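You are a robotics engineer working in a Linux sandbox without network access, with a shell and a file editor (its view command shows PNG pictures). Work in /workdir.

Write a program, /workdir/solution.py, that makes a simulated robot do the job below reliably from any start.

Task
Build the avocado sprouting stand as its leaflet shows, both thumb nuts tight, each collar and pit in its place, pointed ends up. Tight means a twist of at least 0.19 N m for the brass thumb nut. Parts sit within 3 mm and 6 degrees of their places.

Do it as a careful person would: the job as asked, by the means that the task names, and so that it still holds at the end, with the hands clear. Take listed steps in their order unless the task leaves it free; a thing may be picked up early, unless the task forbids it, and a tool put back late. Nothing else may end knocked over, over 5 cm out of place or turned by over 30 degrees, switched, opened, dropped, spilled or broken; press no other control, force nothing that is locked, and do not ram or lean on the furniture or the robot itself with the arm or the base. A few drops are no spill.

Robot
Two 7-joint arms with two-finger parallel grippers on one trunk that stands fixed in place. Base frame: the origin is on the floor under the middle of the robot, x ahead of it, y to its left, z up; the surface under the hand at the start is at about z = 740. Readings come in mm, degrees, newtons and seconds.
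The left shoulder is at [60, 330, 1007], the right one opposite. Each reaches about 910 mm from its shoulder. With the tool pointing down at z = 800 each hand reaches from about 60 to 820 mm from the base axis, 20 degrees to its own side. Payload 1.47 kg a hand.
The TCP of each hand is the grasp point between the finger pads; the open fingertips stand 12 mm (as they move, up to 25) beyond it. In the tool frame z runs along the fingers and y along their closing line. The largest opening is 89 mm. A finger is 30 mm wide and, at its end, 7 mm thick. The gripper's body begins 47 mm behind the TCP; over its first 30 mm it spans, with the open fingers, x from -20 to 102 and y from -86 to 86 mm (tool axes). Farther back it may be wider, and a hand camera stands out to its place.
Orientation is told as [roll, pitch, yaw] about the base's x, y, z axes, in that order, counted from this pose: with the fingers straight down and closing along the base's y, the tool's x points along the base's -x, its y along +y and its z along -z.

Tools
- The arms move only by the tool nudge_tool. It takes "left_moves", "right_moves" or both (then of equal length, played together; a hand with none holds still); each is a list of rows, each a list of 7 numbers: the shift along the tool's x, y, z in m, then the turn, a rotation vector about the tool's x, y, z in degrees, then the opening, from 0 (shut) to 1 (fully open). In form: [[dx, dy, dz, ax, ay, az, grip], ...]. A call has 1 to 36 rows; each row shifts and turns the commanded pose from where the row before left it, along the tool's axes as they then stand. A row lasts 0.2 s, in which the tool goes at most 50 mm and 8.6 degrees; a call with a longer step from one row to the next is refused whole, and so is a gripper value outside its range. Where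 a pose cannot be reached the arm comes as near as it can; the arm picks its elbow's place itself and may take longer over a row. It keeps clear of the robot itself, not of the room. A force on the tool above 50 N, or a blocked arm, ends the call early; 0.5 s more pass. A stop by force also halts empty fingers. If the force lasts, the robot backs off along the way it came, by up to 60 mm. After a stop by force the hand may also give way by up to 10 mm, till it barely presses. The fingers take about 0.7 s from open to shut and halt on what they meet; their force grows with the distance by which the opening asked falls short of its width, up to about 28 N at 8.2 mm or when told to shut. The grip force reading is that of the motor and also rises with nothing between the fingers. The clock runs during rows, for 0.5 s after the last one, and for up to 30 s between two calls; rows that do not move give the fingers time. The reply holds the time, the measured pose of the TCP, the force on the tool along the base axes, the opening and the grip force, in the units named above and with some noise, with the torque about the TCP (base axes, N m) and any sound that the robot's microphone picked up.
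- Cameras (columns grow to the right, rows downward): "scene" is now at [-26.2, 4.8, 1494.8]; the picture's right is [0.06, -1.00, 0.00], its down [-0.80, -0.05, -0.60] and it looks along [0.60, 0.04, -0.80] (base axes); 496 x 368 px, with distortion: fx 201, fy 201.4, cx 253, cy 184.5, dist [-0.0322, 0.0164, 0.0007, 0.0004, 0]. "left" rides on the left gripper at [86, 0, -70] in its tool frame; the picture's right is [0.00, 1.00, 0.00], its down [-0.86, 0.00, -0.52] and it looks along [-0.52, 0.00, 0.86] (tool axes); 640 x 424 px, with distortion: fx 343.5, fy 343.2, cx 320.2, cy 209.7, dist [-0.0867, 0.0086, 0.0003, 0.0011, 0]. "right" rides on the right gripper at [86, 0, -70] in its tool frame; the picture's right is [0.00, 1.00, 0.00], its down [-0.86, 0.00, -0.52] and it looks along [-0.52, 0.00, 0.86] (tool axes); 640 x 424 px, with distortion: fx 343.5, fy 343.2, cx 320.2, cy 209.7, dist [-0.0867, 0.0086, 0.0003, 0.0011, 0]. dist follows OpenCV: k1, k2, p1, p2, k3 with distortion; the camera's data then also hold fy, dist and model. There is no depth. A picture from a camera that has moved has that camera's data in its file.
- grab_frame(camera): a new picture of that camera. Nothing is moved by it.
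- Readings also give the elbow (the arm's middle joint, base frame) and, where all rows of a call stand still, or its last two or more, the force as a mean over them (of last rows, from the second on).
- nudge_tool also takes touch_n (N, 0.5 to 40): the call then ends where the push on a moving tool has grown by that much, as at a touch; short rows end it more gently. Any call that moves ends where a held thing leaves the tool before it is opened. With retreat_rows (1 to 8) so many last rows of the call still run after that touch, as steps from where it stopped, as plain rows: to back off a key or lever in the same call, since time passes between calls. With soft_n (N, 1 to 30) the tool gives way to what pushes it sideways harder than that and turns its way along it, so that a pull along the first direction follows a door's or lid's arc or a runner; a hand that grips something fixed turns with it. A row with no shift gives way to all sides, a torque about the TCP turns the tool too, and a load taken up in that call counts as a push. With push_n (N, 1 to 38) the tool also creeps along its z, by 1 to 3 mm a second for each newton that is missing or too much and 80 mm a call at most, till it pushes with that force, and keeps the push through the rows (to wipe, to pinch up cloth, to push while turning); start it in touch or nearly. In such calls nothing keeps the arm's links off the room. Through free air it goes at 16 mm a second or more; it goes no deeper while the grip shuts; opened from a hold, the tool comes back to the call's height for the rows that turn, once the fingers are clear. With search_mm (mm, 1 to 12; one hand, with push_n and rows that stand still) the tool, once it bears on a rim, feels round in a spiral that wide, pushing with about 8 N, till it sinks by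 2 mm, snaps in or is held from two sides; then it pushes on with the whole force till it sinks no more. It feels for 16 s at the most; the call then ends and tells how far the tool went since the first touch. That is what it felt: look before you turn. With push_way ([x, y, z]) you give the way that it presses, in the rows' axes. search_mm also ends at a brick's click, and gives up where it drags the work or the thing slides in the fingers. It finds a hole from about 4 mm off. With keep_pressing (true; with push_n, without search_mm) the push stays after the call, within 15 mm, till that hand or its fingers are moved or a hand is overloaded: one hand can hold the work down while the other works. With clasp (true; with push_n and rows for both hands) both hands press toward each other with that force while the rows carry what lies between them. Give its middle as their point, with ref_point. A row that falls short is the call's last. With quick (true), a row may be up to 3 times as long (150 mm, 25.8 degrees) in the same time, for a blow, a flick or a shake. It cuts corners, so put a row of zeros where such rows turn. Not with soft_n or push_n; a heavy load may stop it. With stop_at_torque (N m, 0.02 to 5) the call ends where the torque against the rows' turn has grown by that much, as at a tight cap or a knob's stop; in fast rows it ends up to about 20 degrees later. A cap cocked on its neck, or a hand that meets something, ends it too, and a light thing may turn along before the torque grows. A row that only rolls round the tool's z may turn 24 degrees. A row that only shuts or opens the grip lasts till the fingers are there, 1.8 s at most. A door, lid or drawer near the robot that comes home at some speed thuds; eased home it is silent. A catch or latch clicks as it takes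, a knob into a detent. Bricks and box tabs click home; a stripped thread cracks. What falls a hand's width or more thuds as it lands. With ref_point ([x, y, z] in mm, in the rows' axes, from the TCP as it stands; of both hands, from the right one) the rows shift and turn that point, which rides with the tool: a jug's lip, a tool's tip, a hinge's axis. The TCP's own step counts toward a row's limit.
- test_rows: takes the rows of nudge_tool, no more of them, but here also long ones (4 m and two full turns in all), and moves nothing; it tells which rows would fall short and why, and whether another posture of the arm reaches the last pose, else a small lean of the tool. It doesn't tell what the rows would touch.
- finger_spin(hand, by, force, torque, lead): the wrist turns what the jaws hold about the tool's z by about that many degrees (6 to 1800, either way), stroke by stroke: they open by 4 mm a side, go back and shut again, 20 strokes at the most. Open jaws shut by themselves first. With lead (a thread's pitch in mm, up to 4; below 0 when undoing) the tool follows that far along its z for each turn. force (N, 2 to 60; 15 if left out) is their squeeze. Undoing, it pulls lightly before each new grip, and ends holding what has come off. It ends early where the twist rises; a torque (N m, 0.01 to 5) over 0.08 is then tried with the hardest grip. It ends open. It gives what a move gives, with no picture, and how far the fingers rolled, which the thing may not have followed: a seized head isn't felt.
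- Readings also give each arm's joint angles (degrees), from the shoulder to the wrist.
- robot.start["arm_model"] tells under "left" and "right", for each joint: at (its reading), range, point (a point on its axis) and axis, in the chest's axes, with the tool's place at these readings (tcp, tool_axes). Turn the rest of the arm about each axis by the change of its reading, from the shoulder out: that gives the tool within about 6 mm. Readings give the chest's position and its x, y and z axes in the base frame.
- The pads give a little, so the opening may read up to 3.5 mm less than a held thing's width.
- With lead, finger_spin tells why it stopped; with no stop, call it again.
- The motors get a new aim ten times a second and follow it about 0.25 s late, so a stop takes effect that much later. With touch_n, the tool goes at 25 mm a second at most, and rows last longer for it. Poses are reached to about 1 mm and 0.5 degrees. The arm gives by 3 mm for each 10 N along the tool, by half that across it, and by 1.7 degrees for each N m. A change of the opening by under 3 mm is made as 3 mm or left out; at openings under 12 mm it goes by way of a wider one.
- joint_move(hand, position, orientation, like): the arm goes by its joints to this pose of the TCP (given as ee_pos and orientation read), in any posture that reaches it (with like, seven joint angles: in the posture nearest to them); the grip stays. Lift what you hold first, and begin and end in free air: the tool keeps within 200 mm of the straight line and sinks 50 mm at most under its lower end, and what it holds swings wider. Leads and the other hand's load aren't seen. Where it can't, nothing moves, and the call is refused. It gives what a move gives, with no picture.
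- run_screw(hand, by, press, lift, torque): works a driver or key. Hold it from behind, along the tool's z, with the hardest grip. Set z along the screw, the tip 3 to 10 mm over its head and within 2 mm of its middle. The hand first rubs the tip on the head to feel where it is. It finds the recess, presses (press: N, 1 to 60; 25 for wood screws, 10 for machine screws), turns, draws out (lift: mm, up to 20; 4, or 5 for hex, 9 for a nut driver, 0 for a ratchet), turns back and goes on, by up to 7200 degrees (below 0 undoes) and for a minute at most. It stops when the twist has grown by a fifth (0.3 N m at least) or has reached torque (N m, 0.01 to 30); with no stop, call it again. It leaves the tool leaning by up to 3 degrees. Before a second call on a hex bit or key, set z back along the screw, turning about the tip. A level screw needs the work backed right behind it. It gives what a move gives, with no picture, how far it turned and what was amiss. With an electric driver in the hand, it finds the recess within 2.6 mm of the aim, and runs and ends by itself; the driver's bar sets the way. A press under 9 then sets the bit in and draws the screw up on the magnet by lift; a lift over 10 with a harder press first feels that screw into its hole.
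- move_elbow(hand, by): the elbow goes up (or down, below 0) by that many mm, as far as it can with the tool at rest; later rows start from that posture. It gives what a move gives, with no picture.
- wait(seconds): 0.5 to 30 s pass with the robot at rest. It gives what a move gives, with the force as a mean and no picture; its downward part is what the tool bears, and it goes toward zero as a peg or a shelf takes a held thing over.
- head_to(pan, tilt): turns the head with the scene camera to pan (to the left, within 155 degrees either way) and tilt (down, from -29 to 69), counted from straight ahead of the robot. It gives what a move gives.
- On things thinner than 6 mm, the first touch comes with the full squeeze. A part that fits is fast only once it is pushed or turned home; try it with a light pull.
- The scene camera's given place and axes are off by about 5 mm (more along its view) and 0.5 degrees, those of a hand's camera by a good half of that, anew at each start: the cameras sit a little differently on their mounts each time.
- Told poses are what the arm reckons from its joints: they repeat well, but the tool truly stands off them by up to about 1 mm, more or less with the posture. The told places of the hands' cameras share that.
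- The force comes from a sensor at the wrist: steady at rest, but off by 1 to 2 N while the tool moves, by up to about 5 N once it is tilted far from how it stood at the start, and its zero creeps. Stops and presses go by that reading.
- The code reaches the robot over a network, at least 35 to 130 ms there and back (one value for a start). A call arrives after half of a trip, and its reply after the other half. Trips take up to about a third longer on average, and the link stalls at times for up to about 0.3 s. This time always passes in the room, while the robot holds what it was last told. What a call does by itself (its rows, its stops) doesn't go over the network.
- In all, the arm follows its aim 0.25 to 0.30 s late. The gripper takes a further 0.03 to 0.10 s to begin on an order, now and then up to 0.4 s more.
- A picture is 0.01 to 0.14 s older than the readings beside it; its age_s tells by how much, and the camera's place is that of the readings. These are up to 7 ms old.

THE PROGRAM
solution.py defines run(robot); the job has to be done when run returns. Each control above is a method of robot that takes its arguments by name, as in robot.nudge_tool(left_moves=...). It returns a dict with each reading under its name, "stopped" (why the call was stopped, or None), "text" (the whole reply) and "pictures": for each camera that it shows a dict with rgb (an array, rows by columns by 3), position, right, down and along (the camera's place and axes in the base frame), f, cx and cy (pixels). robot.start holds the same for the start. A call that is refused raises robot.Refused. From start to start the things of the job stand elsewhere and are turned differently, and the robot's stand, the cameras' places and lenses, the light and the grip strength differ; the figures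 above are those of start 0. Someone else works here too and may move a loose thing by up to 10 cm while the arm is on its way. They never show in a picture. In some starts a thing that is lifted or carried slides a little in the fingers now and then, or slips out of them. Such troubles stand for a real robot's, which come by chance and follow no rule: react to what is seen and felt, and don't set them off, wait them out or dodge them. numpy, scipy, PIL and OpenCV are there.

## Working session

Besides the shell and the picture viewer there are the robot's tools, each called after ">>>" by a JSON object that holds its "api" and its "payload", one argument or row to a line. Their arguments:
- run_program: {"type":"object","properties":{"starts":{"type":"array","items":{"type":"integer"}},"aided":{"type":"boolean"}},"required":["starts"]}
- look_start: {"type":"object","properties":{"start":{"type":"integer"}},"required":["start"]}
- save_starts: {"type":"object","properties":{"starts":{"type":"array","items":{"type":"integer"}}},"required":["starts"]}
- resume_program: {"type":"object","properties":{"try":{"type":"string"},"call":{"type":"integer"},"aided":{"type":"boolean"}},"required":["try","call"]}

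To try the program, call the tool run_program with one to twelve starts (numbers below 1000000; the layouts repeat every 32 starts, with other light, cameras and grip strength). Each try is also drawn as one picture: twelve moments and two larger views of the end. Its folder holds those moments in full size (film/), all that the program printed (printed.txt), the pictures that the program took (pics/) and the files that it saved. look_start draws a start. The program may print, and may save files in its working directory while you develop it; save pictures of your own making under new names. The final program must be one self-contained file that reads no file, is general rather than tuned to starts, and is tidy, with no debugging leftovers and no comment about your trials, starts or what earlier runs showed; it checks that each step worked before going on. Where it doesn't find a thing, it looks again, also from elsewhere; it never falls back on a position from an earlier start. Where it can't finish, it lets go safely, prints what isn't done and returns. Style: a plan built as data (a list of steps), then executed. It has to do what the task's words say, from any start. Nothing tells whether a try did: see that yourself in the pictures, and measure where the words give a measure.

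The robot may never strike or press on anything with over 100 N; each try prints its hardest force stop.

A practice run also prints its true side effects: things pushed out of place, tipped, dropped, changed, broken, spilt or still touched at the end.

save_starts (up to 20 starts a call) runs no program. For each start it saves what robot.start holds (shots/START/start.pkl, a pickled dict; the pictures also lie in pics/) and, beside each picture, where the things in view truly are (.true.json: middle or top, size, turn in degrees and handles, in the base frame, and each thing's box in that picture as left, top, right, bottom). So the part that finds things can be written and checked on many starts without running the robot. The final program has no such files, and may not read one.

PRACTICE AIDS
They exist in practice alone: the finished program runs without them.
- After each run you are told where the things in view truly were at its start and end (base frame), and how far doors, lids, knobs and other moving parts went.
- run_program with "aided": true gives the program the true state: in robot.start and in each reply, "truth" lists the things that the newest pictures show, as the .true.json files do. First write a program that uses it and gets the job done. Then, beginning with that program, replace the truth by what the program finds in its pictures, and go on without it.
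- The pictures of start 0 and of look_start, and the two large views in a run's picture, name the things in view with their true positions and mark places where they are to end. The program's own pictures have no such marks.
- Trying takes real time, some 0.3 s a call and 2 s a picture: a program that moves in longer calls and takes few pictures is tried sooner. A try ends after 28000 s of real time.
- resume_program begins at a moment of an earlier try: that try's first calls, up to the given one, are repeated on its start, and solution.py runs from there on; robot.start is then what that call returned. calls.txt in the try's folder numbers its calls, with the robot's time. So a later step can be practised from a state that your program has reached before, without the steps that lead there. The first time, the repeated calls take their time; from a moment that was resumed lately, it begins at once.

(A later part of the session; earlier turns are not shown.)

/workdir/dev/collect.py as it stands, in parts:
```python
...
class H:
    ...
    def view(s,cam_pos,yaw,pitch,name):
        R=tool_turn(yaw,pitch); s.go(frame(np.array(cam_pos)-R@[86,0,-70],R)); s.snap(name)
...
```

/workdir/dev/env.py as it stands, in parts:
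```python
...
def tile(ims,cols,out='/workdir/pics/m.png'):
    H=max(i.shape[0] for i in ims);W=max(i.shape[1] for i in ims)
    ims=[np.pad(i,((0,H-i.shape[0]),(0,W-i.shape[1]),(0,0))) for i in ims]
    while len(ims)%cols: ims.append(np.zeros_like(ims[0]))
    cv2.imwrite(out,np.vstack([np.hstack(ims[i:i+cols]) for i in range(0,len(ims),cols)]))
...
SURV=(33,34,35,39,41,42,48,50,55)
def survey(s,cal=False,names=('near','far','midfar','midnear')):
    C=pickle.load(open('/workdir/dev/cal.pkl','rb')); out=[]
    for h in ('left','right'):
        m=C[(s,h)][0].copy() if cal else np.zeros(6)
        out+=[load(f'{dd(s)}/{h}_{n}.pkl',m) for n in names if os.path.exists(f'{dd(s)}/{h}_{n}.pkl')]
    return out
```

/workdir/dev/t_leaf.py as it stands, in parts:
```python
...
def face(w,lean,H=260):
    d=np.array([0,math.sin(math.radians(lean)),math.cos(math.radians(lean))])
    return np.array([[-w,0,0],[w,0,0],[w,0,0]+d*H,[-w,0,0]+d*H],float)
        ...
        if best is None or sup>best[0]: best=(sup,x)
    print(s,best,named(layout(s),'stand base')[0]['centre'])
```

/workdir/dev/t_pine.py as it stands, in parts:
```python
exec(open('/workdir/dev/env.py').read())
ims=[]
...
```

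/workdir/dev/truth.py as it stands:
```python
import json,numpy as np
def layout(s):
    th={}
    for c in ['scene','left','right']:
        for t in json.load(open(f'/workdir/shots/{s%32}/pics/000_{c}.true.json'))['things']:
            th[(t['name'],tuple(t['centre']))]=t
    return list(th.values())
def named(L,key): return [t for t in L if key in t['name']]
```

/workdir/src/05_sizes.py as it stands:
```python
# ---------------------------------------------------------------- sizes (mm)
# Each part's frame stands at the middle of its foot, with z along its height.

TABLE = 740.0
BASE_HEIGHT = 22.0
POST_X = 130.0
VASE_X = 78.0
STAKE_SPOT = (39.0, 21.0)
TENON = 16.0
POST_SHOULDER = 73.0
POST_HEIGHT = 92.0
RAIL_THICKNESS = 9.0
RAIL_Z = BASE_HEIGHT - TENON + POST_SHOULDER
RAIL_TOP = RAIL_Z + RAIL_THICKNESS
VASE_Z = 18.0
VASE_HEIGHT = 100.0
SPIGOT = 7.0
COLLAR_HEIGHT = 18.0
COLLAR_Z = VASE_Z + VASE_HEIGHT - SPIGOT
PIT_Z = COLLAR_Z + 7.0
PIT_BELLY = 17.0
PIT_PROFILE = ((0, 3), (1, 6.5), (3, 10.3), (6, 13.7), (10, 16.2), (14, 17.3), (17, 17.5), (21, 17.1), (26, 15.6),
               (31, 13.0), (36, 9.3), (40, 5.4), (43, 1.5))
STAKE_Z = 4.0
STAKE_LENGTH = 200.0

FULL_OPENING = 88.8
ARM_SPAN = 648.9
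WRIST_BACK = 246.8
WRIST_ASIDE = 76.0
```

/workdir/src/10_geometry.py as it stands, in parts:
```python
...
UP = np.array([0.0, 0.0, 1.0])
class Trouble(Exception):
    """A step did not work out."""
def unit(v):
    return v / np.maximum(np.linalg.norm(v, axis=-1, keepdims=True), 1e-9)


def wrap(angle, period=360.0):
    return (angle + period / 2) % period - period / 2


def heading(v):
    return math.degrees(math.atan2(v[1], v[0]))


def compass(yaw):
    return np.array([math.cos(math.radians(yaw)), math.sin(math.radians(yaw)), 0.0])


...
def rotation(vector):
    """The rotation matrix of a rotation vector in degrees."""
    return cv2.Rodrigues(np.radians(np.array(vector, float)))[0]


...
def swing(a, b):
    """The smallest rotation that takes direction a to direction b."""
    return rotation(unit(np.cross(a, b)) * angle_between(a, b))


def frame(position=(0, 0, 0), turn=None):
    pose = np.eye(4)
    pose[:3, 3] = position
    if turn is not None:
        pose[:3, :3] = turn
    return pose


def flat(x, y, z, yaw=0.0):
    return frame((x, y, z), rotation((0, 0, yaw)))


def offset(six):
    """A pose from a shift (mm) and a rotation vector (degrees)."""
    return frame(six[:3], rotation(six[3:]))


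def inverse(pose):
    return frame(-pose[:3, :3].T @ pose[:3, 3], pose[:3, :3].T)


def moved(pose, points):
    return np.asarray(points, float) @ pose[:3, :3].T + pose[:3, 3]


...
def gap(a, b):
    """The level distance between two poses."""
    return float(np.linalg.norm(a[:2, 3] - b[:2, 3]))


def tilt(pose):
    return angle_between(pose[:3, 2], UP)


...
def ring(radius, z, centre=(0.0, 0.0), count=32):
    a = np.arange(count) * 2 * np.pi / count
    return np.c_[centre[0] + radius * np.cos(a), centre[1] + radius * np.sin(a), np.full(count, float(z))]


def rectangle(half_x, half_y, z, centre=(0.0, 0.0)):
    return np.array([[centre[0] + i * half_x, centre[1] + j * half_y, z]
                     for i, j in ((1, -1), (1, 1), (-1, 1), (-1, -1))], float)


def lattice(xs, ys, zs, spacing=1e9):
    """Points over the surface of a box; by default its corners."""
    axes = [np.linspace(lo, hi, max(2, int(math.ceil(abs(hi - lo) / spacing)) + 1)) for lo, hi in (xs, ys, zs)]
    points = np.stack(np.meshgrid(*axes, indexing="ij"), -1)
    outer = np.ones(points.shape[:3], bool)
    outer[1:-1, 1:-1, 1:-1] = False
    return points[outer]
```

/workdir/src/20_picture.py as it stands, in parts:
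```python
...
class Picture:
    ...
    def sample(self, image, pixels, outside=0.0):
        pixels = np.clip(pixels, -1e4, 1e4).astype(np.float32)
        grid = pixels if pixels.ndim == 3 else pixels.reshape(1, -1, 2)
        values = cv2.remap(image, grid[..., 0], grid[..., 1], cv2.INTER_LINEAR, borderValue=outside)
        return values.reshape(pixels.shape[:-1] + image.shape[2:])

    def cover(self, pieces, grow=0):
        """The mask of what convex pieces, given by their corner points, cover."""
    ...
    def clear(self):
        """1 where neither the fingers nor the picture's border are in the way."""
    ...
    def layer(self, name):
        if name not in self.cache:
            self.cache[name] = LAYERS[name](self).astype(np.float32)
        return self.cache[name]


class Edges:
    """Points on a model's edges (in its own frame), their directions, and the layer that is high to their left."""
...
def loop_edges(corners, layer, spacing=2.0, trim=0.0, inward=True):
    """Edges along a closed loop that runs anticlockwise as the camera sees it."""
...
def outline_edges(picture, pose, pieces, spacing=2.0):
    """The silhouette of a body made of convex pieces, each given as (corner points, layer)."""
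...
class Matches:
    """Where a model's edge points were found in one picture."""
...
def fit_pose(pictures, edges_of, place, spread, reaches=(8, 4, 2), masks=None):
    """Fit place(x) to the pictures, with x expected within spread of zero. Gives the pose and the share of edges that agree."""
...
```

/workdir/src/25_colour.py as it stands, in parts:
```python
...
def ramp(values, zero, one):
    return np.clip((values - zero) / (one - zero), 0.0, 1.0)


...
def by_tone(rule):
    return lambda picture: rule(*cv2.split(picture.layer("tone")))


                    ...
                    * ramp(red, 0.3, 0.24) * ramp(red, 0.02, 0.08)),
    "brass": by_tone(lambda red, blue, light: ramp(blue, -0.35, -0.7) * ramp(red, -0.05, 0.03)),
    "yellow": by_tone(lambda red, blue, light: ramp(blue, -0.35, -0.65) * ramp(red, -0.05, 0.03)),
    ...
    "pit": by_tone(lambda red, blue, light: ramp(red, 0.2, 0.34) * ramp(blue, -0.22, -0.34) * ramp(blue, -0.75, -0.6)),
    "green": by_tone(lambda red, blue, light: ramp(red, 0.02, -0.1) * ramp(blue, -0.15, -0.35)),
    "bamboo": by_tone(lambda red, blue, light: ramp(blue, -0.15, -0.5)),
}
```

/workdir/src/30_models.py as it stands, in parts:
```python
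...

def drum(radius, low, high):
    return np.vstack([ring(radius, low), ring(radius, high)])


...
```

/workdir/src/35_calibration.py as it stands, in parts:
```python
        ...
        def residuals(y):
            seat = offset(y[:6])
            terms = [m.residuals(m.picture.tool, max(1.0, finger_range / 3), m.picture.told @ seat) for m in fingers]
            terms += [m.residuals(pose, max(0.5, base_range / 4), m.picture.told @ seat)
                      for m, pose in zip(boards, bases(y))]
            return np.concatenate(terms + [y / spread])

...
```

View /workdir/pics/m.png

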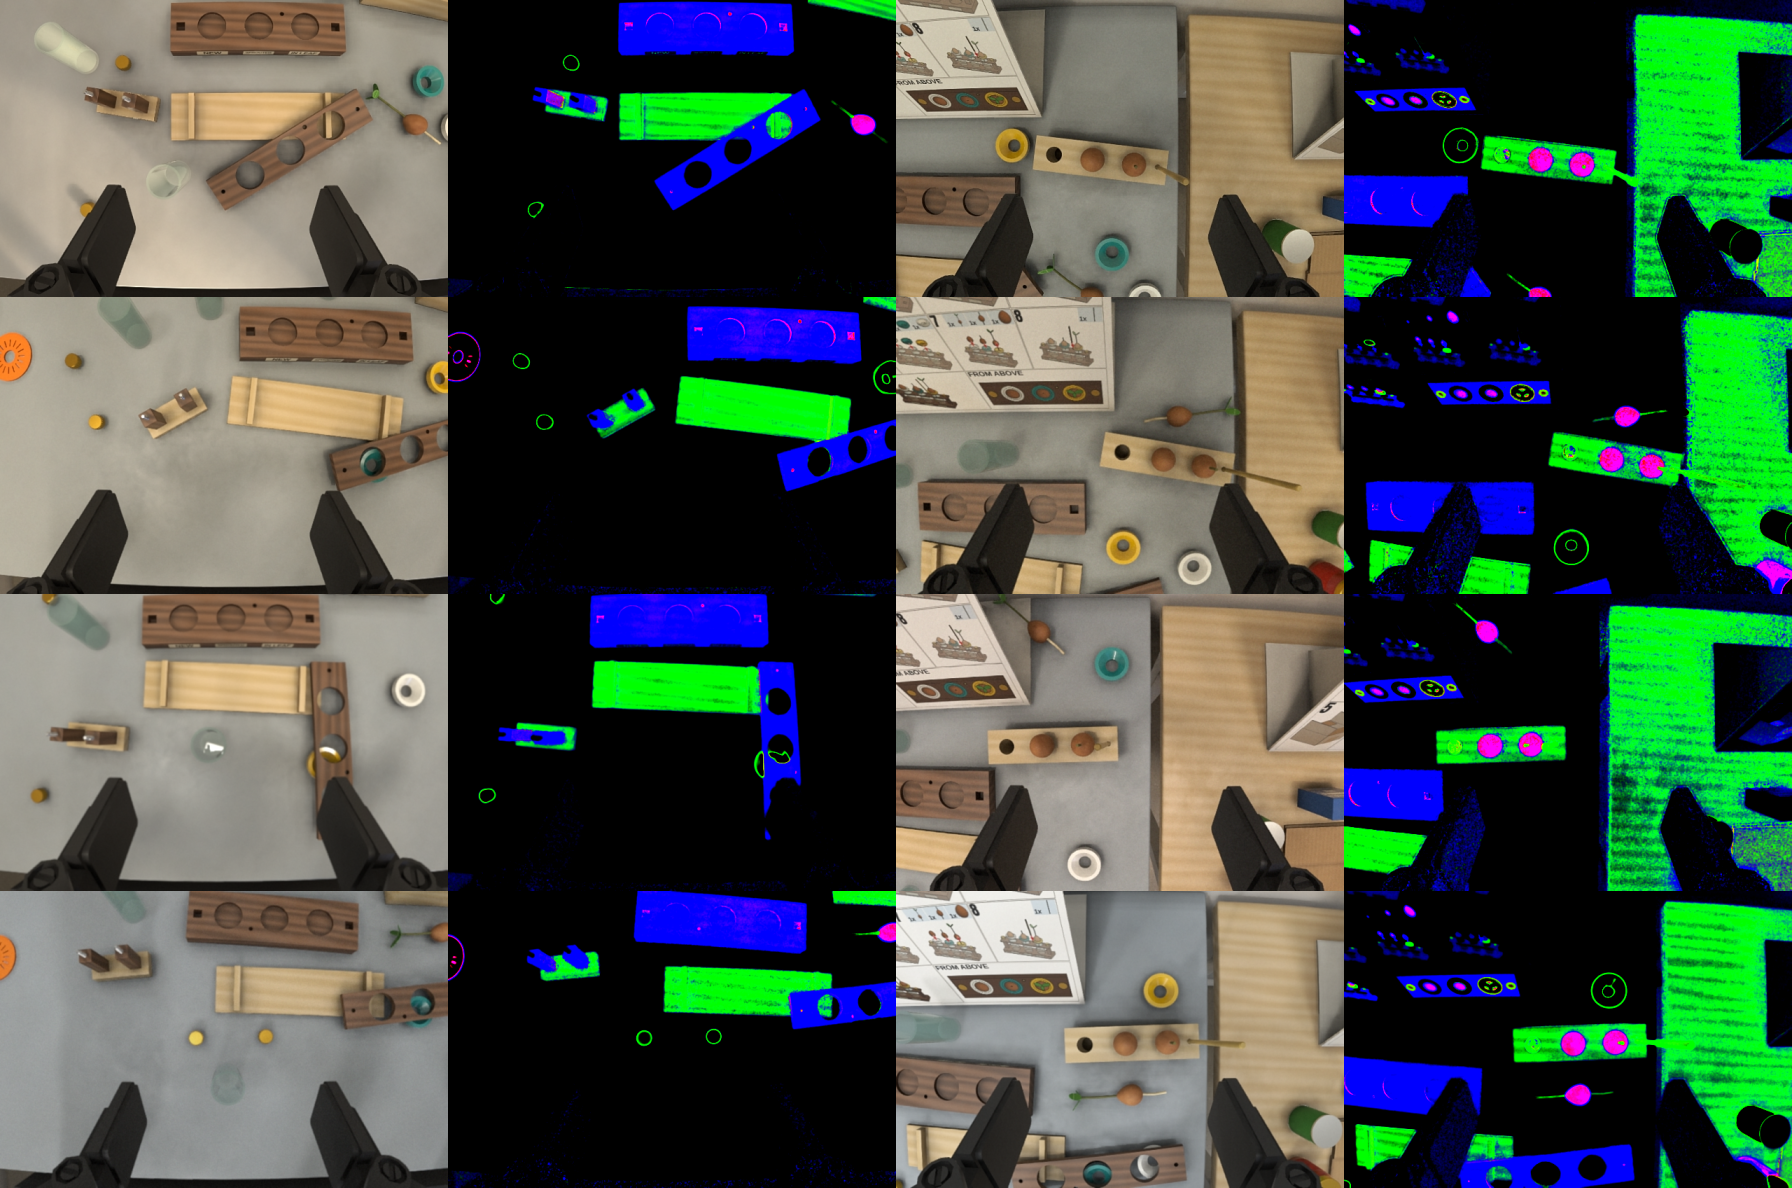

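```bash
cd /workdir && python - <<'E'
import re
s=open('src/25_colour.py').read()
a=s.index('    "pine":'); b=s.index('    "brass":')
s=s[:a]+'''    "pine": by_tone(lambda red, blue, light: ramp(blue, -0.12, -0.24) * ramp(blue, -0.7, -0.55)
                    * ramp(blue + 1.3 * red, 0.03, -0.04) * ramp(red, -0.02, 0.04)),
    "paper": by_tone(lambda red, blue, light: ramp(light, -0.05, 0.35) * ramp(blue, -0.3, -0.2)),
    "table": by_tone(lambda red, blue, light: ramp(np.hypot(red, 0.6 * blue), 0.1, 0.06) * ramp(light, -0.7, -0.5)),
'''+s[b:]
open('src/25_colour.py','w').write(s)
s=open('src/30_models.py').read()
a=s.index('def drum(')
s=s[:a]+'''def drum(radius, low, high, centre=(0.0, 0.0)):
    return np.vstack([ring(radius, low, centre), ring(radius, high, centre)])


def block(half_x, half_y, low, high, centre=(0.0, 0.0)):
    return np.vstack([rectangle(half_x, half_y, low, centre), rectangle(half_x, half_y, high, centre)])


class Solid:
    """An upright cylinder (one half size) or box (two) that the grippers keep clear of."""

    def __init__(self, halves, low, high, seat=np.eye(4)):
        self.halves = np.atleast_1d(np.array(halves, float))
        self.half_height = (high - low) / 2
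        self.seat = seat @ frame((0, 0, (low + high) / 2))
        self.radius = float(np.hypot(np.linalg.norm(self.halves), self.half_height))

    def distance(self, points, pose):
        """How far the nearest of the points is from this solid; below zero if inside."""
        q = np.abs(moved(inverse(pose @ self.seat), points))
        sides = np.linalg.norm(q[:, :2], axis=1, keepdims=True) if len(self.halves) == 1 else q[:, :2]
        beyond = np.c_[sides - self.halves, q[:, 2] - self.half_height]
        return float((np.linalg.norm(np.maximum(beyond, 0), axis=1) + np.minimum(beyond.max(1), 0)).min())

    def cloud(self):
        h = self.half_height
        if len(self.halves) == 2:
            return moved(self.seat, lattice(*[(-half, half) for half in self.halves], (-h, h), 14))
        rings = [ring(self.halves[0], z, count=4 + int(self.halves[0] / 2)) for z in np.linspace(-h, h, 2 + int(h / 8))]
        return moved(self.seat, np.vstack(rings))


class Kind:
    """What a sort of thing looks like and how it is held.

    pieces: its convex pieces, each with the colour layer that shows it (or None).
    solids: the room that it takes up.
    slices: (height, half sizes) of level cuts through it, to find it by.
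    rims: outlines of dark holes in its upper face. bores: (radius, from, to, centre) of holes to see through.
    width: its width between the pads. low: the height on it that the fingers reach down to.
    sides: in how many turns about its axis it is the same (0 if round).
    """

    def __init__(self, pieces, solids, slices=(), rims=(), bores=(), width=0.0, low=0.0, sides=0, spacing=1.5):
        self.pieces, self.solids, self.slices, self.rims, self.bores = pieces, solids, slices, rims, bores
        self.width, self.low, self.sides, self.spacing = width, low, sides, spacing
        self.layer = pieces[0][1]
        self.height = max(points[:, 2].max() for points, _ in pieces)
        self.cloud = np.vstack([solid.cloud() for solid in solids])

    def shape(self, pose):
        return [moved(pose, points) for points, _ in self.pieces]

    def edges(self, picture, pose):
        edges = outline_edges(picture, pose, self.pieces, self.spacing)
        eye = moved(inverse(pose), picture.eye)
        for corners in self.rims:
            if eye[2] > corners[0, 2] + 15:
                edges.append(loop_edges(corners, "dark", 1.0, 1.5 if len(corners) == 4 else 0.0))
        for radius, low, high, centre in self.bores:
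            bore = loop_edges(ring(radius, high, centre, 48), self.layer, 4.0, inward=False)
            wall_in_view = np.sum((bore.points[:, :2] - centre) * (eye - bore.points)[:, :2], 1) < 0
            bore.points[wall_in_view, 2] = low
            through = bore.points + (eye - bore.points) * ((low + high - 2 * bore.points[:, 2:]) / (eye[2] - bore.points[:, 2:]))
            seen = np.linalg.norm(through[:, :2] - centre, axis=1) < radius
            edges.append(Edges(bore.points[seen], bore.tangents[seen], self.layer))
        return edges


def collar_kind(colour):
    return Kind([(drum(28, SPIGOT, COLLAR_HEIGHT), colour), (drum(19.5, 0, SPIGOT), None)],
                [Solid(28, SPIGOT, COLLAR_HEIGHT), Solid(19.5, 0, SPIGOT)], [(15, 27)], width=56, low=3.5)


def pit_kind(root, stem, leaves):
    pieces = [(np.vstack([ring(radius, z, count=24) for z, radius in PIT_PROFILE]), "pit")]
    solids = [Solid(12, 0, 6), Solid(17.5, 6, 27), Solid(12, 27, 43)]
    if stem:
        pieces += [(drum(2, -root, 0), None), (drum(2, 43, 43 + stem), None)]
        solids += [Solid(4, -root, 0), Solid(4, 43, 43 + stem)]
    if leaves:
        solids.append(Solid(leaves, 22 + stem, 43 + stem))
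    return Kind(pieces, solids, [(PIT_BELLY, 16)], width=35, low=PIT_BELLY - 4)


def board_kind(half_x, half_y, height, layer="pine", **more):
    return Kind([(block(half_x, half_y, 0, height), layer)], [Solid((half_x, half_y), 0, height)],
                [(height, (half_x, half_y))], **{"sides": 2, "spacing": 3.0, **more})


LEAFLET_FACE = frame(turn=rotation((-28, 0, 0)))
LEAFLET = Kind([(np.vstack([moved(LEAFLET_FACE, block(210, 0, 0, 297)), rectangle(210, 0, 0, (0, 150))]), "paper")],
               [Solid((210, 4), 0, 297, LEAFLET_FACE), Solid((190, 70), 0, 100, frame((0, 125, 0)))], sides=1, spacing=6.0)
REST = board_kind(140, 40, 4)
REST.solids += [Solid((5, 40), 4, 17.5, frame((x, 0, 0))) for x in (-110, 110)]
HOLDER = board_kind(48, 20, 20)
RACK = board_kind(95, 25, 50)
BASE = board_kind(147, 42, BASE_HEIGHT, "walnut", width=84, low=3, sides=1,
                  rims=[rectangle(7.25, 7.25, BASE_HEIGHT, (x, 0)) for x in (-POST_X, POST_X)]
                  + [ring(3.5, BASE_HEIGHT, STAKE_SPOT, 16)])
RAIL = board_kind(145, 30, RAIL_THICKNESS, "walnut", width=60, low=1.5, sides=1,
                  bores=[(23.75, 0, RAIL_THICKNESS, (x, 0)) for x in (-VASE_X, 0, VASE_X)])
POST = Kind([(block(10, 10, TENON, POST_SHOULDER), "walnut"), (block(7, 7, 0, TENON), None),
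             (drum(3, POST_SHOULDER, POST_HEIGHT), None)],
            [Solid((7, 7), 0, TENON), Solid((10, 10), TENON, POST_SHOULDER), Solid(3, POST_SHOULDER, POST_HEIGHT)],
            [(30, 10), (50, 10), (68, 10)], width=20, low=48, sides=4)
NUT = Kind([(drum(12, 0, 16), "brass")], [Solid(12, 0, 16)], [(14, 12)], width=24, low=3.5)
VASE = Kind([(drum(23, 0, VASE_HEIGHT), "glass")], [Solid(23, 0, VASE_HEIGHT)], [(5, 22), (50, 22), (97, 22)],
            width=46, low=76, spacing=2.5)
STAKE = Kind([(drum(3, 0, STAKE_LENGTH), "bamboo")], [Solid(3, 0, STAKE_LENGTH)], width=6, low=176, spacing=2.5)
COLLARS = {colour: collar_kind(colour) for colour in ("white", "teal", "yellow")}
PITS = {"bare": pit_kind(0, 0, 0), "sprouted": pit_kind(26, 22, 0), "leafy": pit_kind(40, 76, 22)}
'''
open('src/30_models.py','w').write(s)
E
cat > src/40_finding.py <<'E'
# ---------------------------------------------------------------- finding things


class Views:
    """A set of pictures, laid out over a stretch of the table to find things in."""

    CELL = 3.0

    def __init__(self, pictures, xs=(250, 1010), ys=(-600, 660)):
        self.pictures = pictures
        self.masks = [picture.clear.copy() for picture in pictures]
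        self.spots = np.stack(np.meshgrid(np.arange(*xs, self.CELL), np.arange(*ys, self.CELL), indexing="ij"), -1)

    def hide(self, pieces):
        """Leave out what these pieces cover."""
        for picture, mask in zip(self.pictures, self.masks):
            mask[picture.cover(pieces, 2)] = 0

    def level(self, layer, z):
        """A layer's mean over the pictures as if all lay at height z, and where it is seen at all."""
        points = np.dstack([self.spots, np.full(self.spots.shape[:2], z)])
        total, count = np.zeros((2,) + points.shape[:2], np.float32)
        for picture, mask in zip(self.pictures, self.masks):
            pixels = picture.pixels(points)
            seen = picture.sample(mask, pixels)
            total += seen * picture.sample(picture.layer(layer), pixels)
            count += seen
        weight = np.minimum(count, 2)
        return total / np.maximum(count, 1e-3) * weight, weight

    def fill(self, level, halves, yaw, band):
        """At each spot the layer's mean within a disc or rectangle there, or else in a band around it."""
        halves = np.atleast_1d(halves)
        steps = np.arange(-int(np.linalg.norm(halves + 10) / self.CELL), int(np.linalg.norm(halves + 10) / self.CELL) + 1)
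        q = np.abs(np.dstack(np.meshgrid(steps, steps, indexing="ij")) * self.CELL @ rotation((0, 0, yaw))[:2, :2])
        beyond = np.linalg.norm(q, axis=2) - halves[0] if len(halves) == 1 else (q - halves).max(2)
        kernel = ((beyond > 3) & (beyond < 10) if band else beyond < -2).astype(np.float32)
        total, weight = (cv2.filter2D(part, -1, kernel / kernel.sum(), borderType=cv2.BORDER_CONSTANT) for part in level)
        return (total + 0.1 * band) / (weight + 0.2)

    def guesses(self, kind, foot, count, yaws=(0,)):
        """The likeliest places of a thing that stands upright at this height, each as (score, pose)."""
        levels = [self.level(kind.layer, foot + z) for z, _ in kind.slices]
        scores = np.array([np.min([self.fill(level, halves, yaw, False) for level, (_, halves) in zip(levels, kind.slices)], 0)
                           - self.fill(levels[-1], kind.slices[-1][1], yaw, True) for yaw in yaws])
        best, turn = scores.max(0), scores.argmax(0)
        found = []
        while len(found) < count and best.max() > 0.15:
            at = np.unravel_index(best.argmax(), best.shape)
            found.append((float(best[at]), flat(*self.spots[at], foot, yaws[turn[at]])))
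            best[np.linalg.norm(self.spots - self.spots[at], axis=2) < 1.6 * np.min(kind.slices[0][1])] = 0
        return found

    def mean(self, layer, points):
        """A layer's mean at each point over the pictures that show it."""
        pixels = [picture.pixels(points) for picture in self.pictures]
        seen = np.array([p.sample(mask, at) for p, mask, at in zip(self.pictures, self.masks, pixels)])
        values = np.array([p.sample(p.layer(layer), at) for p, at in zip(self.pictures, pixels)])
        return (seen * values).sum(0) / (seen.sum(0) + 0.2)

    def fit(self, kind, pose, spread=(10, 10, 0.3, 0.01, 0.01, 10), reaches=(8, 4, 2)):
        """Fit a thing's outline near a pose; spread is in the base's axes. Gives the pose and the share of edges that agree."""
        middle = moved(pose, (0, 0, kind.slices[0][0] if kind.slices else 0))
        showing = [i for i, p in enumerate(self.pictures) if p.sample(p.clear, p.pixels(moved(pose, kind.cloud))).mean() > 0.15]
        if not showing:
            return pose, 0.0
        showing = sorted(showing, key=lambda i: np.linalg.norm(self.pictures[i].eye - middle))[:5]
        return fit_pose([self.pictures[i] for i in showing], kind.edges,
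                        lambda x: frame(middle) @ offset(x) @ frame(-middle) @ pose,
                        spread, reaches, [self.masks[i] for i in showing])

    def find(self, kind, foot=TABLE, count=1):
        """The best few upright things of a kind whose outlines bear them out, each as (merit, pose)."""
        boxy = np.ndim(kind.slices[0][1]) > 0
        found = []
        for score, pose in self.guesses(kind, foot, count + 3, np.arange(0, 180, 4) if boxy else (0,)):
            turns = (0, 30, 60) if kind.sides == 4 else (0,)
            pose, agreement = max((self.fit(kind, pose @ flat(0, 0, 0, yaw)) for yaw in turns), key=lambda fit: fit[1])
            found.append((score * agreement, pose, score, agreement))
        found.sort(key=lambda entry: -entry[0])
        return found
E
cat > dev/t_find.py <<'E'
exec(open('/workdir/dev/env.py').read())
for s in SURV[:4]:
    P=survey(s,True); V=Views(P); L=layout(s)
    for nm,k,foot in (('rest',REST,740),('holder',HOLDER,740),('rack',RACK,740)):
        t=time.time(); F=V.find(k,foot)
        print(s,nm,'%.1fs'%(time.time()-t),[(round(f[2],2),round(f[3],2),f[1][:2,3].round(),round(heading(f[1][:,0]))) for f in F])
        T=F[0][1]; hx,hy=k.slices[0][1]; h=k.height
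        x=np.array([0,0,0,hx,hy,h],float)
        for reach in (8,4,2):
            kk=board_kind(*x[3:]); TT=T@flat(x[0],x[1],0,x[2])
            M=[Matches(p,TT,kk.edges(p,TT),reach) for p in P]
            for m in M: m.u=m.points/x[3:]
            def res(y):
                o=[]
                for m in M: m.points=m.u*y[3:]; o.append(m.residuals(T@flat(y[0],y[1],0,y[2]),max(.6,reach/4)))
                return np.concatenate(o)
            x=least_squares(res,x,max_nfev=15).x
        T=T@flat(x[0],x[1],0,x[2])
        print('    size',x[3:],[(t['name'][:6],moved(inverse(T),t['centre'])[:2]) for t in L if (nm=='rack' and t['name'][:4] in('bare','spro','bamb') and 'base' not in t['name']) or (nm=='holder' and 'post' in t['name'])])
E
time python dev/t_find.py
```

```text
33 rest 1.8s [(0.7, 0.7, array([496.,  16.]), 95), (0.57, 0.53, array([490.,  82.]), 95), (0.5, 0.48, array([502., -51.]), 95), (0.39, 0.11, array([ 750., -223.]), 98)]
    size [141.42  39.04   6.58] []
33 holder 1.7s [(0.44, 0.35, array([493., 152.]), 5), (0.39, 0.36, array([ 548., -559.]), 104), (0.4, 0.32, array([ 563., -601.]), 115), (0.41, 0.29, array([ 514., -100.]), 4)]
    size [58.03 18.41 14.46] [('stand ', array([ 88.95, 119.5 ])), ('stand ', array([65.43, 68.34]))]
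33 rack 1.8s [(0.42, 0.58, array([ 747., -216.]), 90), (0.49, 0.48, array([ 747., -209.]), 91), (0.36, 0.37, array([ 746., -158.]), 90), (0.35, 0.31, array([509., -23.]), 93)]
    size [99.17 25.71 54.05] [('bare a', array([ 9.84, -0.2 ])), ('sprout', array([-50.17,  -0.02])), ('bamboo', array([-86.18,  -0.32]))]
34 rest 1.9s [(0.69, 0.64, array([500.,  -2.]), 91), (0.56, 0.5, array([499.,  65.]), 91), (0.44, 0.45, array([501., -76.]), 91), (0.42, 0.4, array([499., 129.]), 90)]
    size [135.19  39.2    6.65] []
34 holder 1.7s [(0.46, 0.32, array([507., 115.]), 1), (0.43, 0.26, array([517., -84.]), 121), (0.4, 0.15, array([ 742., -235.]), 91), (0.37, 0.14, array([ 512., -119.]), 23)]
    size [39.46 19.05  7.33] [('stand ', array([ 25.2 , 118.07])), ('stand ', array([15.45, 63.2 ]))]
34 rack 1.8s [(0.48, 0.51, array([ 730., -252.]), 83), (0.39, 0.49, array([ 925., -537.]), 90), (0.4, 0.35, array([ 735., -209.]), 83), (0.37, 0.31, array([ 584., -454.]), 0)]
    size [91.14 25.27 54.97] [('bare a', array([-40.4 ,  -0.13])), ('sprout', array([-100.81,    0.25])), ('bamboo', array([-136.03,    0.39]))]
35 rest 1.6s [(0.52, 0.53, array([500., 114.]), 98), (0.42, 0.48, array([492., 172.]), 98), (0.41, 0.41, array([ 934., -472.]), 90), (0.37, 0.27, array([ 726., -177.]), 98)]
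    size [134.11  39.16   7.35] []
35 holder 1.8s [(0.55, 0.47, array([516., 122.]), 99), (0.56, 0.44, array([522.,  81.]), 98), (0.55, 0.42, array([528.,  39.]), 98), (0.57, 0.35, array([533.,  10.]), 98)]
    size [65.16 20.87 16.93] [('stand ', array([233.44, -68.08])), ('stand ', array([178.12, -59.41]))]
35 rack 1.7s [(0.42, 0.48, array([ 715., -167.]), 98), (0.42, 0.35, array([ 923., -528.]), 90), (0.39, 0.36, array([ 923., -566.]), 90), (0.37, 0.17, array([502., 160.]), 98)]
    size [99.9  25.67 50.75] [('bare a', array([10.51, -0.05])), ('sprout', array([-49.03,   0.44])), ('bamboo', array([-85.51,  -0.36]))]
39 rest 1.6s [(0.76, 0.76, array([ 505., -101.]), 84), (0.59, 0.53, array([ 498., -168.]), 84), (0.55, 0.55, array([512., -42.]), 84), (0.47, 0.42, array([ 590., -576.]), 0)]
    size [140.77  39.2    5.94] []
39 holder 1.5s [(0.38, 0.48, array([ 945., -586.]), 90), (0.42, 0.27, array([527.,  17.]), 174), (0.41, 0.25, array([ 733., -352.]), 87), (0.38, 0.11, array([ 487., -223.]), 150)]
    size [43.27 22.16 24.43] [('stand ', array([734.24, 456.34])), ('stand ', array([685.19, 428.43]))]
39 rack 1.8s [(0.35, 0.75, array([ 715., -397.]), 80), (0.49, 0.41, array([ 724., -348.]), 80), (0.39, 0.23, array([ 732., -295.]), 81), (0.37, 0.17, array([ 506., -144.]), 82)]
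    size [100.    25.41  53.21] [('bare a', array([10.18,  0.39])), ('sprout', array([-49.49,  -0.54])), ('bamboo', array([-85.  ,  -0.44]))]
real	0m24.432s
user	0m23.644s
sys	0m0.428s
```

```bash
cd /workdir && python - <<'E'
s=open('src/30_models.py').read()
a=s.index('LEAFLET_FACE ='); b=s.index('BASE = board_kind')
s=s[:a]+'''LEAFLET_FACE = frame((0, -40, 0), rotation((-28, 0, 0)))
LEAFLET = Kind([(moved(LEAFLET_FACE, block(210, 0.5, 0, 297)), "paper")],
               [Solid((210, 4), 0, 297, LEAFLET_FACE), Solid((190, 70), 0, 100, frame((0, 85, 0)))],
               [(0, (210, 40))], spacing=6.0)
REST = board_kind(141, 39, 6)
REST.solids += [Solid((5, 39), 6, 17.5, frame((x, 0, 0))) for x in (-110, 110)]
HOLDER = board_kind(48, 20, 20)
RACK = board_kind(100, 25.5, 52)
'''+s[b:]
open('src/30_models.py','w').write(s)
s=open('src/05_sizes.py').read()
s=s.replace("STAKE_LENGTH = 200.0\n","STAKE_LENGTH = 200.0\nHOLDER_FLOOR = 5.0\nRACK_SEATS = {\"bare\": (-10.0, 0.0, 47.0), \"sprouted\": (50.0, 0.0, 47.0), \"stake\": (86.0, 0.0, 12.0)}\n")
open('src/05_sizes.py','w').write(s)
s=open('src/40_finding.py').read()
s=s.replace('''indexing="ij"), -1)

    def hide''','''indexing="ij"), -1)
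        self.allowed = np.ones(self.spots.shape[:2], bool)

    def table_top(self):
        """The corners of the table's top, which is the widest grey stretch in view."""
        total, weight = self.level("table", TABLE)
        labels, _ = ndimage.label(ndimage.binary_opening(total > 0.6 * weight + 0.1, iterations=4))
        widest = labels == np.bincount(labels[labels > 0], minlength=2).argmax()
        if widest.sum() < 1000:
            raise Trouble("the table's top is not in view")
        return cv2.convexHull(self.spots[widest].astype(np.float32))[:, 0]

    def keep_within(self, corners, margin):
        along = unit(np.roll(corners, -1, 0) - corners)
        apart = self.spots[:, :, None] - corners
        self.allowed &= (along[:, 0] * apart[..., 1] - along[:, 1] * apart[..., 0]).min(2) > margin

    def hide''')
s=s.replace("best, turn = scores.max(0), scores.argmax(0)","best, turn = scores.max(0) * self.allowed, scores.argmax(0)")
a=s.index('    def find(')
s=s[:a]+'''    def find(self, kind, foot=TABLE, count=1, yaws=(0,), least=0.15, **fitting):
        """The poses of up to so many upright things of a kind, as far as their outlines bear them out."""
        fits = []
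        for score, guess in self.guesses(kind, foot, count + 3, yaws):
            turns = (0, 30, 60) if kind.sides == 4 else (0,)
            pose, agreement = max((self.fit(kind, guess @ flat(0, 0, 0, yaw), **fitting) for yaw in turns), key=second)
            fits.append((pose, score * agreement))
            DEBUG.append((kind, pose, score, agreement))
        found = []
        for pose, merit in sorted(fits, key=second, reverse=True):
            if merit > least and all(gap(pose, other) > kind.width - 4 for other in found):
                found.append(pose)
        return found[:count]

    def facing(self, kind, pose):
        """A board's pose, turned end for end if its stake hole lies on the other side."""

        def contrast(trial):
            hole, around = (self.mean("dark", moved(trial, ring(radius, kind.height, STAKE_SPOT, 12))) for radius in (2, 6.5))
            return np.abs(hole - np.median(around)).mean()

        return max((pose, pose @ flat(0, 0, 0, 180)), key=contrast)

    def find_base(self):
        return [self.facing(BASE, pose) for pose in self.find(BASE, yaws=BOARD_YAWS, spread=(10, 10, 1, 0.01, 0.01, 10))]

    def find_rail(self):
        """The rail may lie aslant on other things."""
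        fits = [self.fit(RAIL, guess @ frame(turn=rotation((roll, 0, 0))), (10, 10, 10, 10, 10, 10), (12, 6, 3, 2))
                for _, guess in self.guesses(RAIL, TABLE + 10, 2, BOARD_YAWS) for roll in (0, -20, 20)]
        DEBUG.extend((RAIL, pose, 1, agreement) for pose, agreement in fits)
        return [self.facing(RAIL, pose) for pose, agreement in sorted(fits, key=second)[-1:] if agreement > 0.4]

    def find_rack(self):
        """The rack is told by the two pits that stand in it."""
        pits = self.find(PITS["bare"], TABLE + RACK_SEATS["bare"][2], 2)
        fits = [self.fit(RACK, flat(*pit[:2, 3], TABLE, heading(other[:3, 3] - pit[:3, 3])) @ frame((-RACK_SEATS["bare"][0], 0, 0)))
                for pit, other in zip(pits, pits[::-1]) if 50 < gap(pit, other) < 70]
        DEBUG.extend((RACK, pose, 1, agreement) for pose, agreement in fits)
        return [pose for pose, agreement in sorted(fits, key=second)[-1:] if agreement > 0.3]

    def find_lying_pit(self, kind):
        """A pit on its side, with its leaves to tell which way it points."""
        fits = []
        for score, guess in self.guesses(kind, TABLE, 3):
            belly = moved(guess, (0, 0, PIT_BELLY))
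            stem = np.outer(np.linspace(30, kind.height - PIT_BELLY, 12), np.ones(3))
            yaw = max(range(0, 360, 3), key=lambda yaw: self.mean("plant", belly + stem * compass(yaw)).sum())
            pose = frame(belly - PIT_BELLY * compass(yaw), swing(UP, compass(yaw)))
            pose, agreement = self.fit(kind, pose, (10, 10, 5, 8, 8, 8))
            fits.append((pose, score * agreement))
            DEBUG.append((kind, pose, score, agreement))
        return [pose for pose, merit in sorted(fits, key=second)[-1:] if merit > 0.15]
'''
s=s.replace('''

class Views:''','''
DEBUG = []
BOARD_YAWS = np.arange(0, 180, 4)


def second(pair):
    return pair[1]


class Views:''')
open('src/40_finding.py','w').write(s)
s=open('src/25_colour.py').read()
a=s.index('    "green":'); b=s.index('    "bamboo":')
s=s[:a]+'''    "plant": by_tone(lambda red, blue, light: ramp(red, 0.14, 0.04) * ramp(blue, -0.1, -0.3) * ramp(light, 0.15, -0.05)),
'''+s[b:]
open('src/25_colour.py','w').write(s)
E
cat > dev/t_find.py <<'E'
exec(open('/workdir/dev/env.py').read())
def rep(s,nm,F,key,k,t0):
    T=named(layout(s),key) if key else []
    err=[]
    for t in T:
        e=[np.linalg.norm(moved(f,(0,0,k.height/2))[:2]-t['centre'][:2]) for f in F]
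        err.append(round(min(e),1) if e else None)
    ex=''
    if nm in('base','rail') and F: ex='yaw %.0f/%.0f tilt %.0f/%.0f z %.1f/%.0f'%(heading(F[0][:,0]),T[0]['yaw'],tilt(F[0]),T[0]['tilt'],moved(F[0],(0,0,k.height/2))[2],T[0]['centre'][2])
    if nm=='leafy' and F: err=np.linalg.norm(moved(F[0],(0,0,39))[:2]-T[0]['centre'][:2]).round(1); ex='yaw %.0f/%.0f tilt %.0f/%.0f'%(wrap(heading(F[0][:,2])+90),T[0]['yaw'],tilt(F[0]),T[0]['tilt'])
    if not key and F: ex=str(F[0][:2,3].round())+' %.0f'%heading(F[0][:,0])
    print(' ',nm,len(F),'err',err,ex,'|',' '.join('%.2f*%.2f'%d[2:] for d in DEBUG),'%.1fs'%(time.time()-t0)); DEBUG.clear()
for s in map(int,sys.argv[1:]):
    P=survey(s,False); V=Views(P); print(s)
    top=V.table_top(); print('  table',top.min(0),top.max(0)); V.keep_within(top,-15)
    for nm,k,key,f in [('leaflet',LEAFLET,None,lambda:V.find(LEAFLET,yaws=np.arange(-110,-69,4),spread=(30,30,.3,.01,.01,10),reaches=(24,12,6,3),least=.05)),
        ('base',BASE,'stand base',V.find_base),('post',POST,'post',lambda:V.find(POST,745,2)),('rail',RAIL,'rail',V.find_rail),('rack',RACK,None,V.find_rack),
        ('leafy',PITS['leafy'],'leafy',lambda:V.find_lying_pit(PITS['leafy']))]+[(c,COLLARS[c],c,lambda c=c:V.find(COLLARS[c])) for c in COLLARS]+[
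        ('nut',NUT,'nut',lambda:V.find(NUT,count=2)),('rest',REST,None,lambda:V.find(REST,yaws=BOARD_YAWS)),('vase',VASE,'glass',lambda:V.find(VASE,count=3))]:
        t0=time.time(); F=f(); rep(s,nm,F,key,k,t0)
        for T in F:
            V.hide(k.shape(T))
            if nm=='rack':
                for n in('bare','sprouted'): V.hide(PITS[n].shape(T@frame(RACK_SEATS[n])))
E
time python dev/t_find.py 33 34 35 39
```

```text
33
  table [ 250. -375.] [1009.  657.]
  leaflet 0 err []  | 0.23*0.00 0.20*0.00 0.18*0.00 0.18*0.14 0.5s
  base 1 err [np.float64(6.2)] yaw -92/-91 tilt 0/0 z 754.4/751 | 0.72*0.51 0.48*0.26 0.47*0.19 0.41*0.11 1.7s
  post 2 err [np.float64(0.6), np.float64(0.6)]  | 0.46*0.78 0.39*0.56 0.37*0.23 0.31*0.23 0.27*0.16 1.4s
  rail 1 err [np.float64(2.3)] yaw -75/-75 tilt 3/3 z 751.7/748 | 1.00*0.56 1.00*0.56 1.00*0.56 1.00*0.38 1.00*0.37 1.00*0.37 2.2s
  rack 1 err [] [ 750. -209.] -89 | 0.75*0.57 0.69*0.54 0.44*0.34 0.21*0.28 1.00*0.61 1.00*0.47 0.5s
  leafy 1 err 3.6 yaw -3/2 tilt 90/93 | 0.73*0.71 0.2s
  white 1 err [np.float64(6.2)]  | 0.49*0.57 0.32*0.10 0.32*0.17 0.28*0.20 0.5s
  teal 1 err [np.float64(5.6)]  | 0.64*0.55 0.1s
  yellow 1 err [np.float64(7.0)]  | 0.64*0.51 0.40*0.15 0.26*0.24 0.23*0.11 0.4s
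  nut 2 err [np.float64(0.5), np.float64(0.9)]  | 0.82*0.91 0.41*0.25 0.37*0.52 0.32*0.17 0.31*0.18 0.4s
  rest 1 err [] [495.  21.] 95 | 0.65*0.53 0.53*0.41 0.49*0.35 0.35*0.32 1.5s
  vase 2 err [np.float64(261.3), np.float64(0.4), np.float64(0.3)]  | 0.42*0.60 0.36*0.63 0.19*0.71 0.4s
34
  table [ 250. -435.] [1009.  657.]
  leaflet 1 err [] [834.  16.] -90 | 0.20*0.14 0.18*0.68 0.18*0.08 0.16*0.00 0.6s
  base 1 err [np.float64(3.3)] yaw -90/-89 tilt 0/0 z 751.4/751 | 0.72*0.65 0.50*0.34 0.50*0.30 0.47*0.18 1.6s
  post 2 err [np.float64(3.1), np.float64(3.5)]  | 0.41*0.76 0.33*0.71 0.32*0.45 0.22*0.44 0.20*0.24 1.5s
  rail 1 err [np.float64(2.7)] yaw -58/-58 tilt 6/7 z 754.8/755 | 1.00*0.66 1.00*0.67 1.00*0.66 1.00*0.43 1.00*0.42 1.00*0.42 2.5s
  rack 1 err [] [ 721. -298.] -97 | 0.75*0.82 0.75*0.94 0.39*0.23 0.20*0.26 1.00*0.65 1.00*0.85 0.6s
  leafy 1 err 2.7 yaw 145/141 tilt 87/93 | 0.76*0.78 0.2s
  white 1 err [np.float64(3.5)]  | 0.58*0.65 0.23*0.29 0.21*0.20 0.16*0.16 0.5s
  teal 1 err [np.float64(3.0)]  | 0.64*0.60 0.2s
  yellow 1 err [np.float64(2.4)]  | 0.68*0.69 0.35*0.15 0.23*0.05 0.21*0.09 0.3s
  nut 2 err [np.float64(4.0), np.float64(2.9)]  | 0.81*0.74 0.75*0.75 0.42*0.36 0.31*0.26 0.28*0.31 0.4s
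  rest 1 err [] [498.  -0.] 90 | 0.75*0.78 0.57*0.62 0.56*0.54 0.46*0.44 1.4s
  vase 0 err [None, None, None]  | 0.16*0.56 0.16*0.41 0.3s
35
  table [ 250. -333.] [1009.  657.]
  leaflet 1 err [] [836. 233.] -90 | 0.21*0.18 0.19*0.14 0.17*0.36 0.16*0.32 0.7s
  base 1 err [np.float64(1.8)] yaw -90/-90 tilt 0/0 z 753.5/751 | 0.67*0.64 0.51*0.23 0.48*0.28 0.44*0.31 1.5s
  post 2 err [np.float64(0.5), np.float64(0.9)]  | 0.47*0.93 0.38*0.94 0.33*0.34 0.33*0.33 0.32*0.32 1.4s
  rail 1 err [np.float64(0.9)] yaw 103/103 tilt 3/3 z 760.6/759 | 1.00*0.78 1.00*0.77 1.00*0.78 1.00*0.48 1.00*0.47 1.00*0.47 2.4s
  rack 1 err [] [ 716. -174.] -82 | 0.82*0.68 0.67*0.67 0.32*0.24 0.17*0.13 1.00*0.66 1.00*0.55 0.5s
  leafy 1 err 3.5 yaw 69/69 tilt 87/90 | 0.72*0.69 0.2s
  white 1 err [np.float64(1.1)]  | 0.54*0.52 0.32*0.15 0.28*0.30 0.22*0.18 0.4s
  teal 1 err [np.float64(0.7)]  | 0.58*0.54 0.2s
  yellow 1 err [np.float64(1.8)]  | 0.66*0.63 0.30*0.24 0.26*0.11 0.19*0.00 0.3s
  nut 2 err [np.float64(1.9), np.float64(1.8)]  | 0.79*0.76 0.74*0.60 0.30*0.17 0.30*0.25 0.29*0.20 0.3s
  rest 1 err [] [501. 113.] 98 | 0.68*0.63 0.49*0.49 0.47*0.43 0.29*0.33 1.3s
  vase 3 err [np.float64(2.0), np.float64(2.1), np.float64(2.1)]  | 0.41*0.78 0.31*0.75 0.29*0.81 0.4s
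39
  table [ 250. -531.] [1003.  657.]
  leaflet 1 err [] [ 838. -111.] -90 | 0.19*0.37 0.17*0.19 0.16*0.57 0.16*0.69 0.7s
  base 1 err [np.float64(3.6)] yaw -90/-90 tilt 0/0 z 751.7/751 | 0.73*0.67 0.50*0.28 0.50*0.27 0.45*0.14 1.5s
  post 2 err [np.float64(4.4), np.float64(4.4)]  | 0.45*0.62 0.43*0.62 0.40*0.67 0.39*0.17 0.32*0.24 1.3s
  rail 1 err [np.float64(3.3)] yaw -75/-76 tilt 6/6 z 759.5/759 | 1.00*0.71 1.00*0.71 1.00*0.71 1.00*0.41 1.00*0.42 1.00*0.41 1.8s
  rack 1 err [] [ 718. -402.] -100 | 0.84*0.97 0.72*0.97 0.66*0.64 0.33*0.36 0.27*0.24 1.00*0.82 1.00*0.60 0.5s
  leafy 1 err 1.8 yaw 8/10 tilt 90/93 | 0.81*0.98 0.28*0.51 0.26*0.29 0.4s
  white 1 err [np.float64(4.2)]  | 0.57*0.61 0.38*0.30 0.26*0.24 0.24*0.27 0.2s
  teal 0 err [None]  |  0.1s
  yellow 1 err [np.float64(3.4)]  | 0.67*0.80 0.24*0.23 0.22*0.12 0.20*0.00 0.4s
  nut 2 err [np.float64(4.0), np.float64(118.4)]  | 0.70*0.52 0.61*0.46 0.44*0.68 0.39*0.30 0.25*0.25 0.4s
  rest 1 err [] [ 509. -102.] 84 | 0.72*0.62 0.59*0.51 0.52*0.46 0.45*0.42 1.4s
  vase 2 err [np.float64(3.2), np.float64(5.2), np.float64(135.5)]  | 0.43*0.62 0.42*0.58 0.27*0.50 0.5s
real	0m40.551s
user	0m41.815s
sys	0m0.485s
```

```bash
cd /workdir && cat > dev/t_tone.py <<'E'
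exec(open('/workdir/dev/env.py').read())
ims=[]
for s in SURV:
    P=survey(s,True); L=layout(s); out=[]
    for t in named(L,'glass'):
        T=flat(t['centre'][0],t['centre'][1],740); v=[]
        for p in P:
            m=ndimage.binary_erosion(p.cover(VASE.shape(T))&(p.clear>0),iterations=2)
            if m.sum()>400: v.append(np.median(p.layer('tone')[m],0))
        out.append(' '.join('(%.0f %.0f %.0f)'%tuple(100*a) for a in v[:4]))
    print(s,' | '.join(out))
    p=P[2]; r,b,l=cv2.split(p.layer('tone')); g=-(r+0.6*b)
    ims.append(cv2.resize(np.hstack([p.rgb[:,:,::-1],np.dstack([ramp(l,-0.1,.5)]*3)*255,np.dstack([ramp(g,-0.05,.15)*ramp(r,.08,.03)]*3)*255]).astype(np.uint8),None,fx=.5,fy=.5,interpolation=cv2.INTER_AREA))
tile(ims,2)
E
python dev/t_tone.py
```

```text
33 (-5 -2 -17) (-13 -5 -24) | (-5 -3 -14) (-10 -3 -16) (-12 -4 -21) | (-10 -5 -17) (-7 -2 -6) (-10 -4 -21) (-11 -4 -16)
34 (-4 -5 5) (-6 -4 -3) (-4 -6 14) (-3 -6 21) | (-7 -6 -21) (-3 -4 7) (-4 -6 14) | (-4 -4 -8) (-5 -6 5) (-5 -7 5)
35 (-10 -4 -11) (-5 -2 -5) (-11 -4 -5) (-12 -5 -8) | (-4 -3 -11) (-10 -4 -4) (-12 -4 -13) | (-6 -3 -7) (-12 -4 -7)
39 (-8 -4 -21) (-9 -3 -14) (-5 -3 -18) | (-9 -4 -25) (-8 -4 -25) (-8 -3 -16) (-10 -4 -20) | (-10 -5 -29) (-7 -5 -26) (-4 -2 -14) (-9 -4 -24)
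41 (-6 -3 -13) (-10 -4 -12) (-11 -5 -23) | (-10 -5 -16) (-6 -2 -6) (-10 -4 -5) (-11 -5 -11) | (-10 -6 -18) (-4 -3 -11) (-12 -6 -19) (-6 -2 -5)
42 (-10 -4 -19) (-5 -2 -16) (-10 -3 -26) (-8 -3 -16) | (-9 -4 -22) (-11 -4 -24) (-4 -2 -12) (-11 -3 -24) | (-9 -3 -16) (-8 -3 -10) (-10 -3 -17) (-10 -3 -19)
48 (-11 -6 -16) (-6 -3 -11) (-11 -5 -16) (-5 -3 -17) | (-7 -6 -32) (-7 -6 -26) (-5 -3 -13) (-9 -4 -21) | (-10 -4 -24) (-10 -4 -16) (-5 -2 -15) (-9 -3 -15)
50 (-10 -5 -17) (-7 -3 -17) (-9 -3 -9) (-11 -4 -13) | (-11 -6 -18) (-6 -3 -9) (-11 -5 -7) (-5 -2 -8) | (-10 -4 -14) (-5 -2 -8) (-12 -4 -11) (-7 -2 -3)
55 (-9 -5 -27) (-6 -2 -14) (-9 -3 -13) | (-9 -3 -18) (-10 -4 -19) | (-4 -3 -18) (-11 -3 -21) (-11 -3 -23)
```

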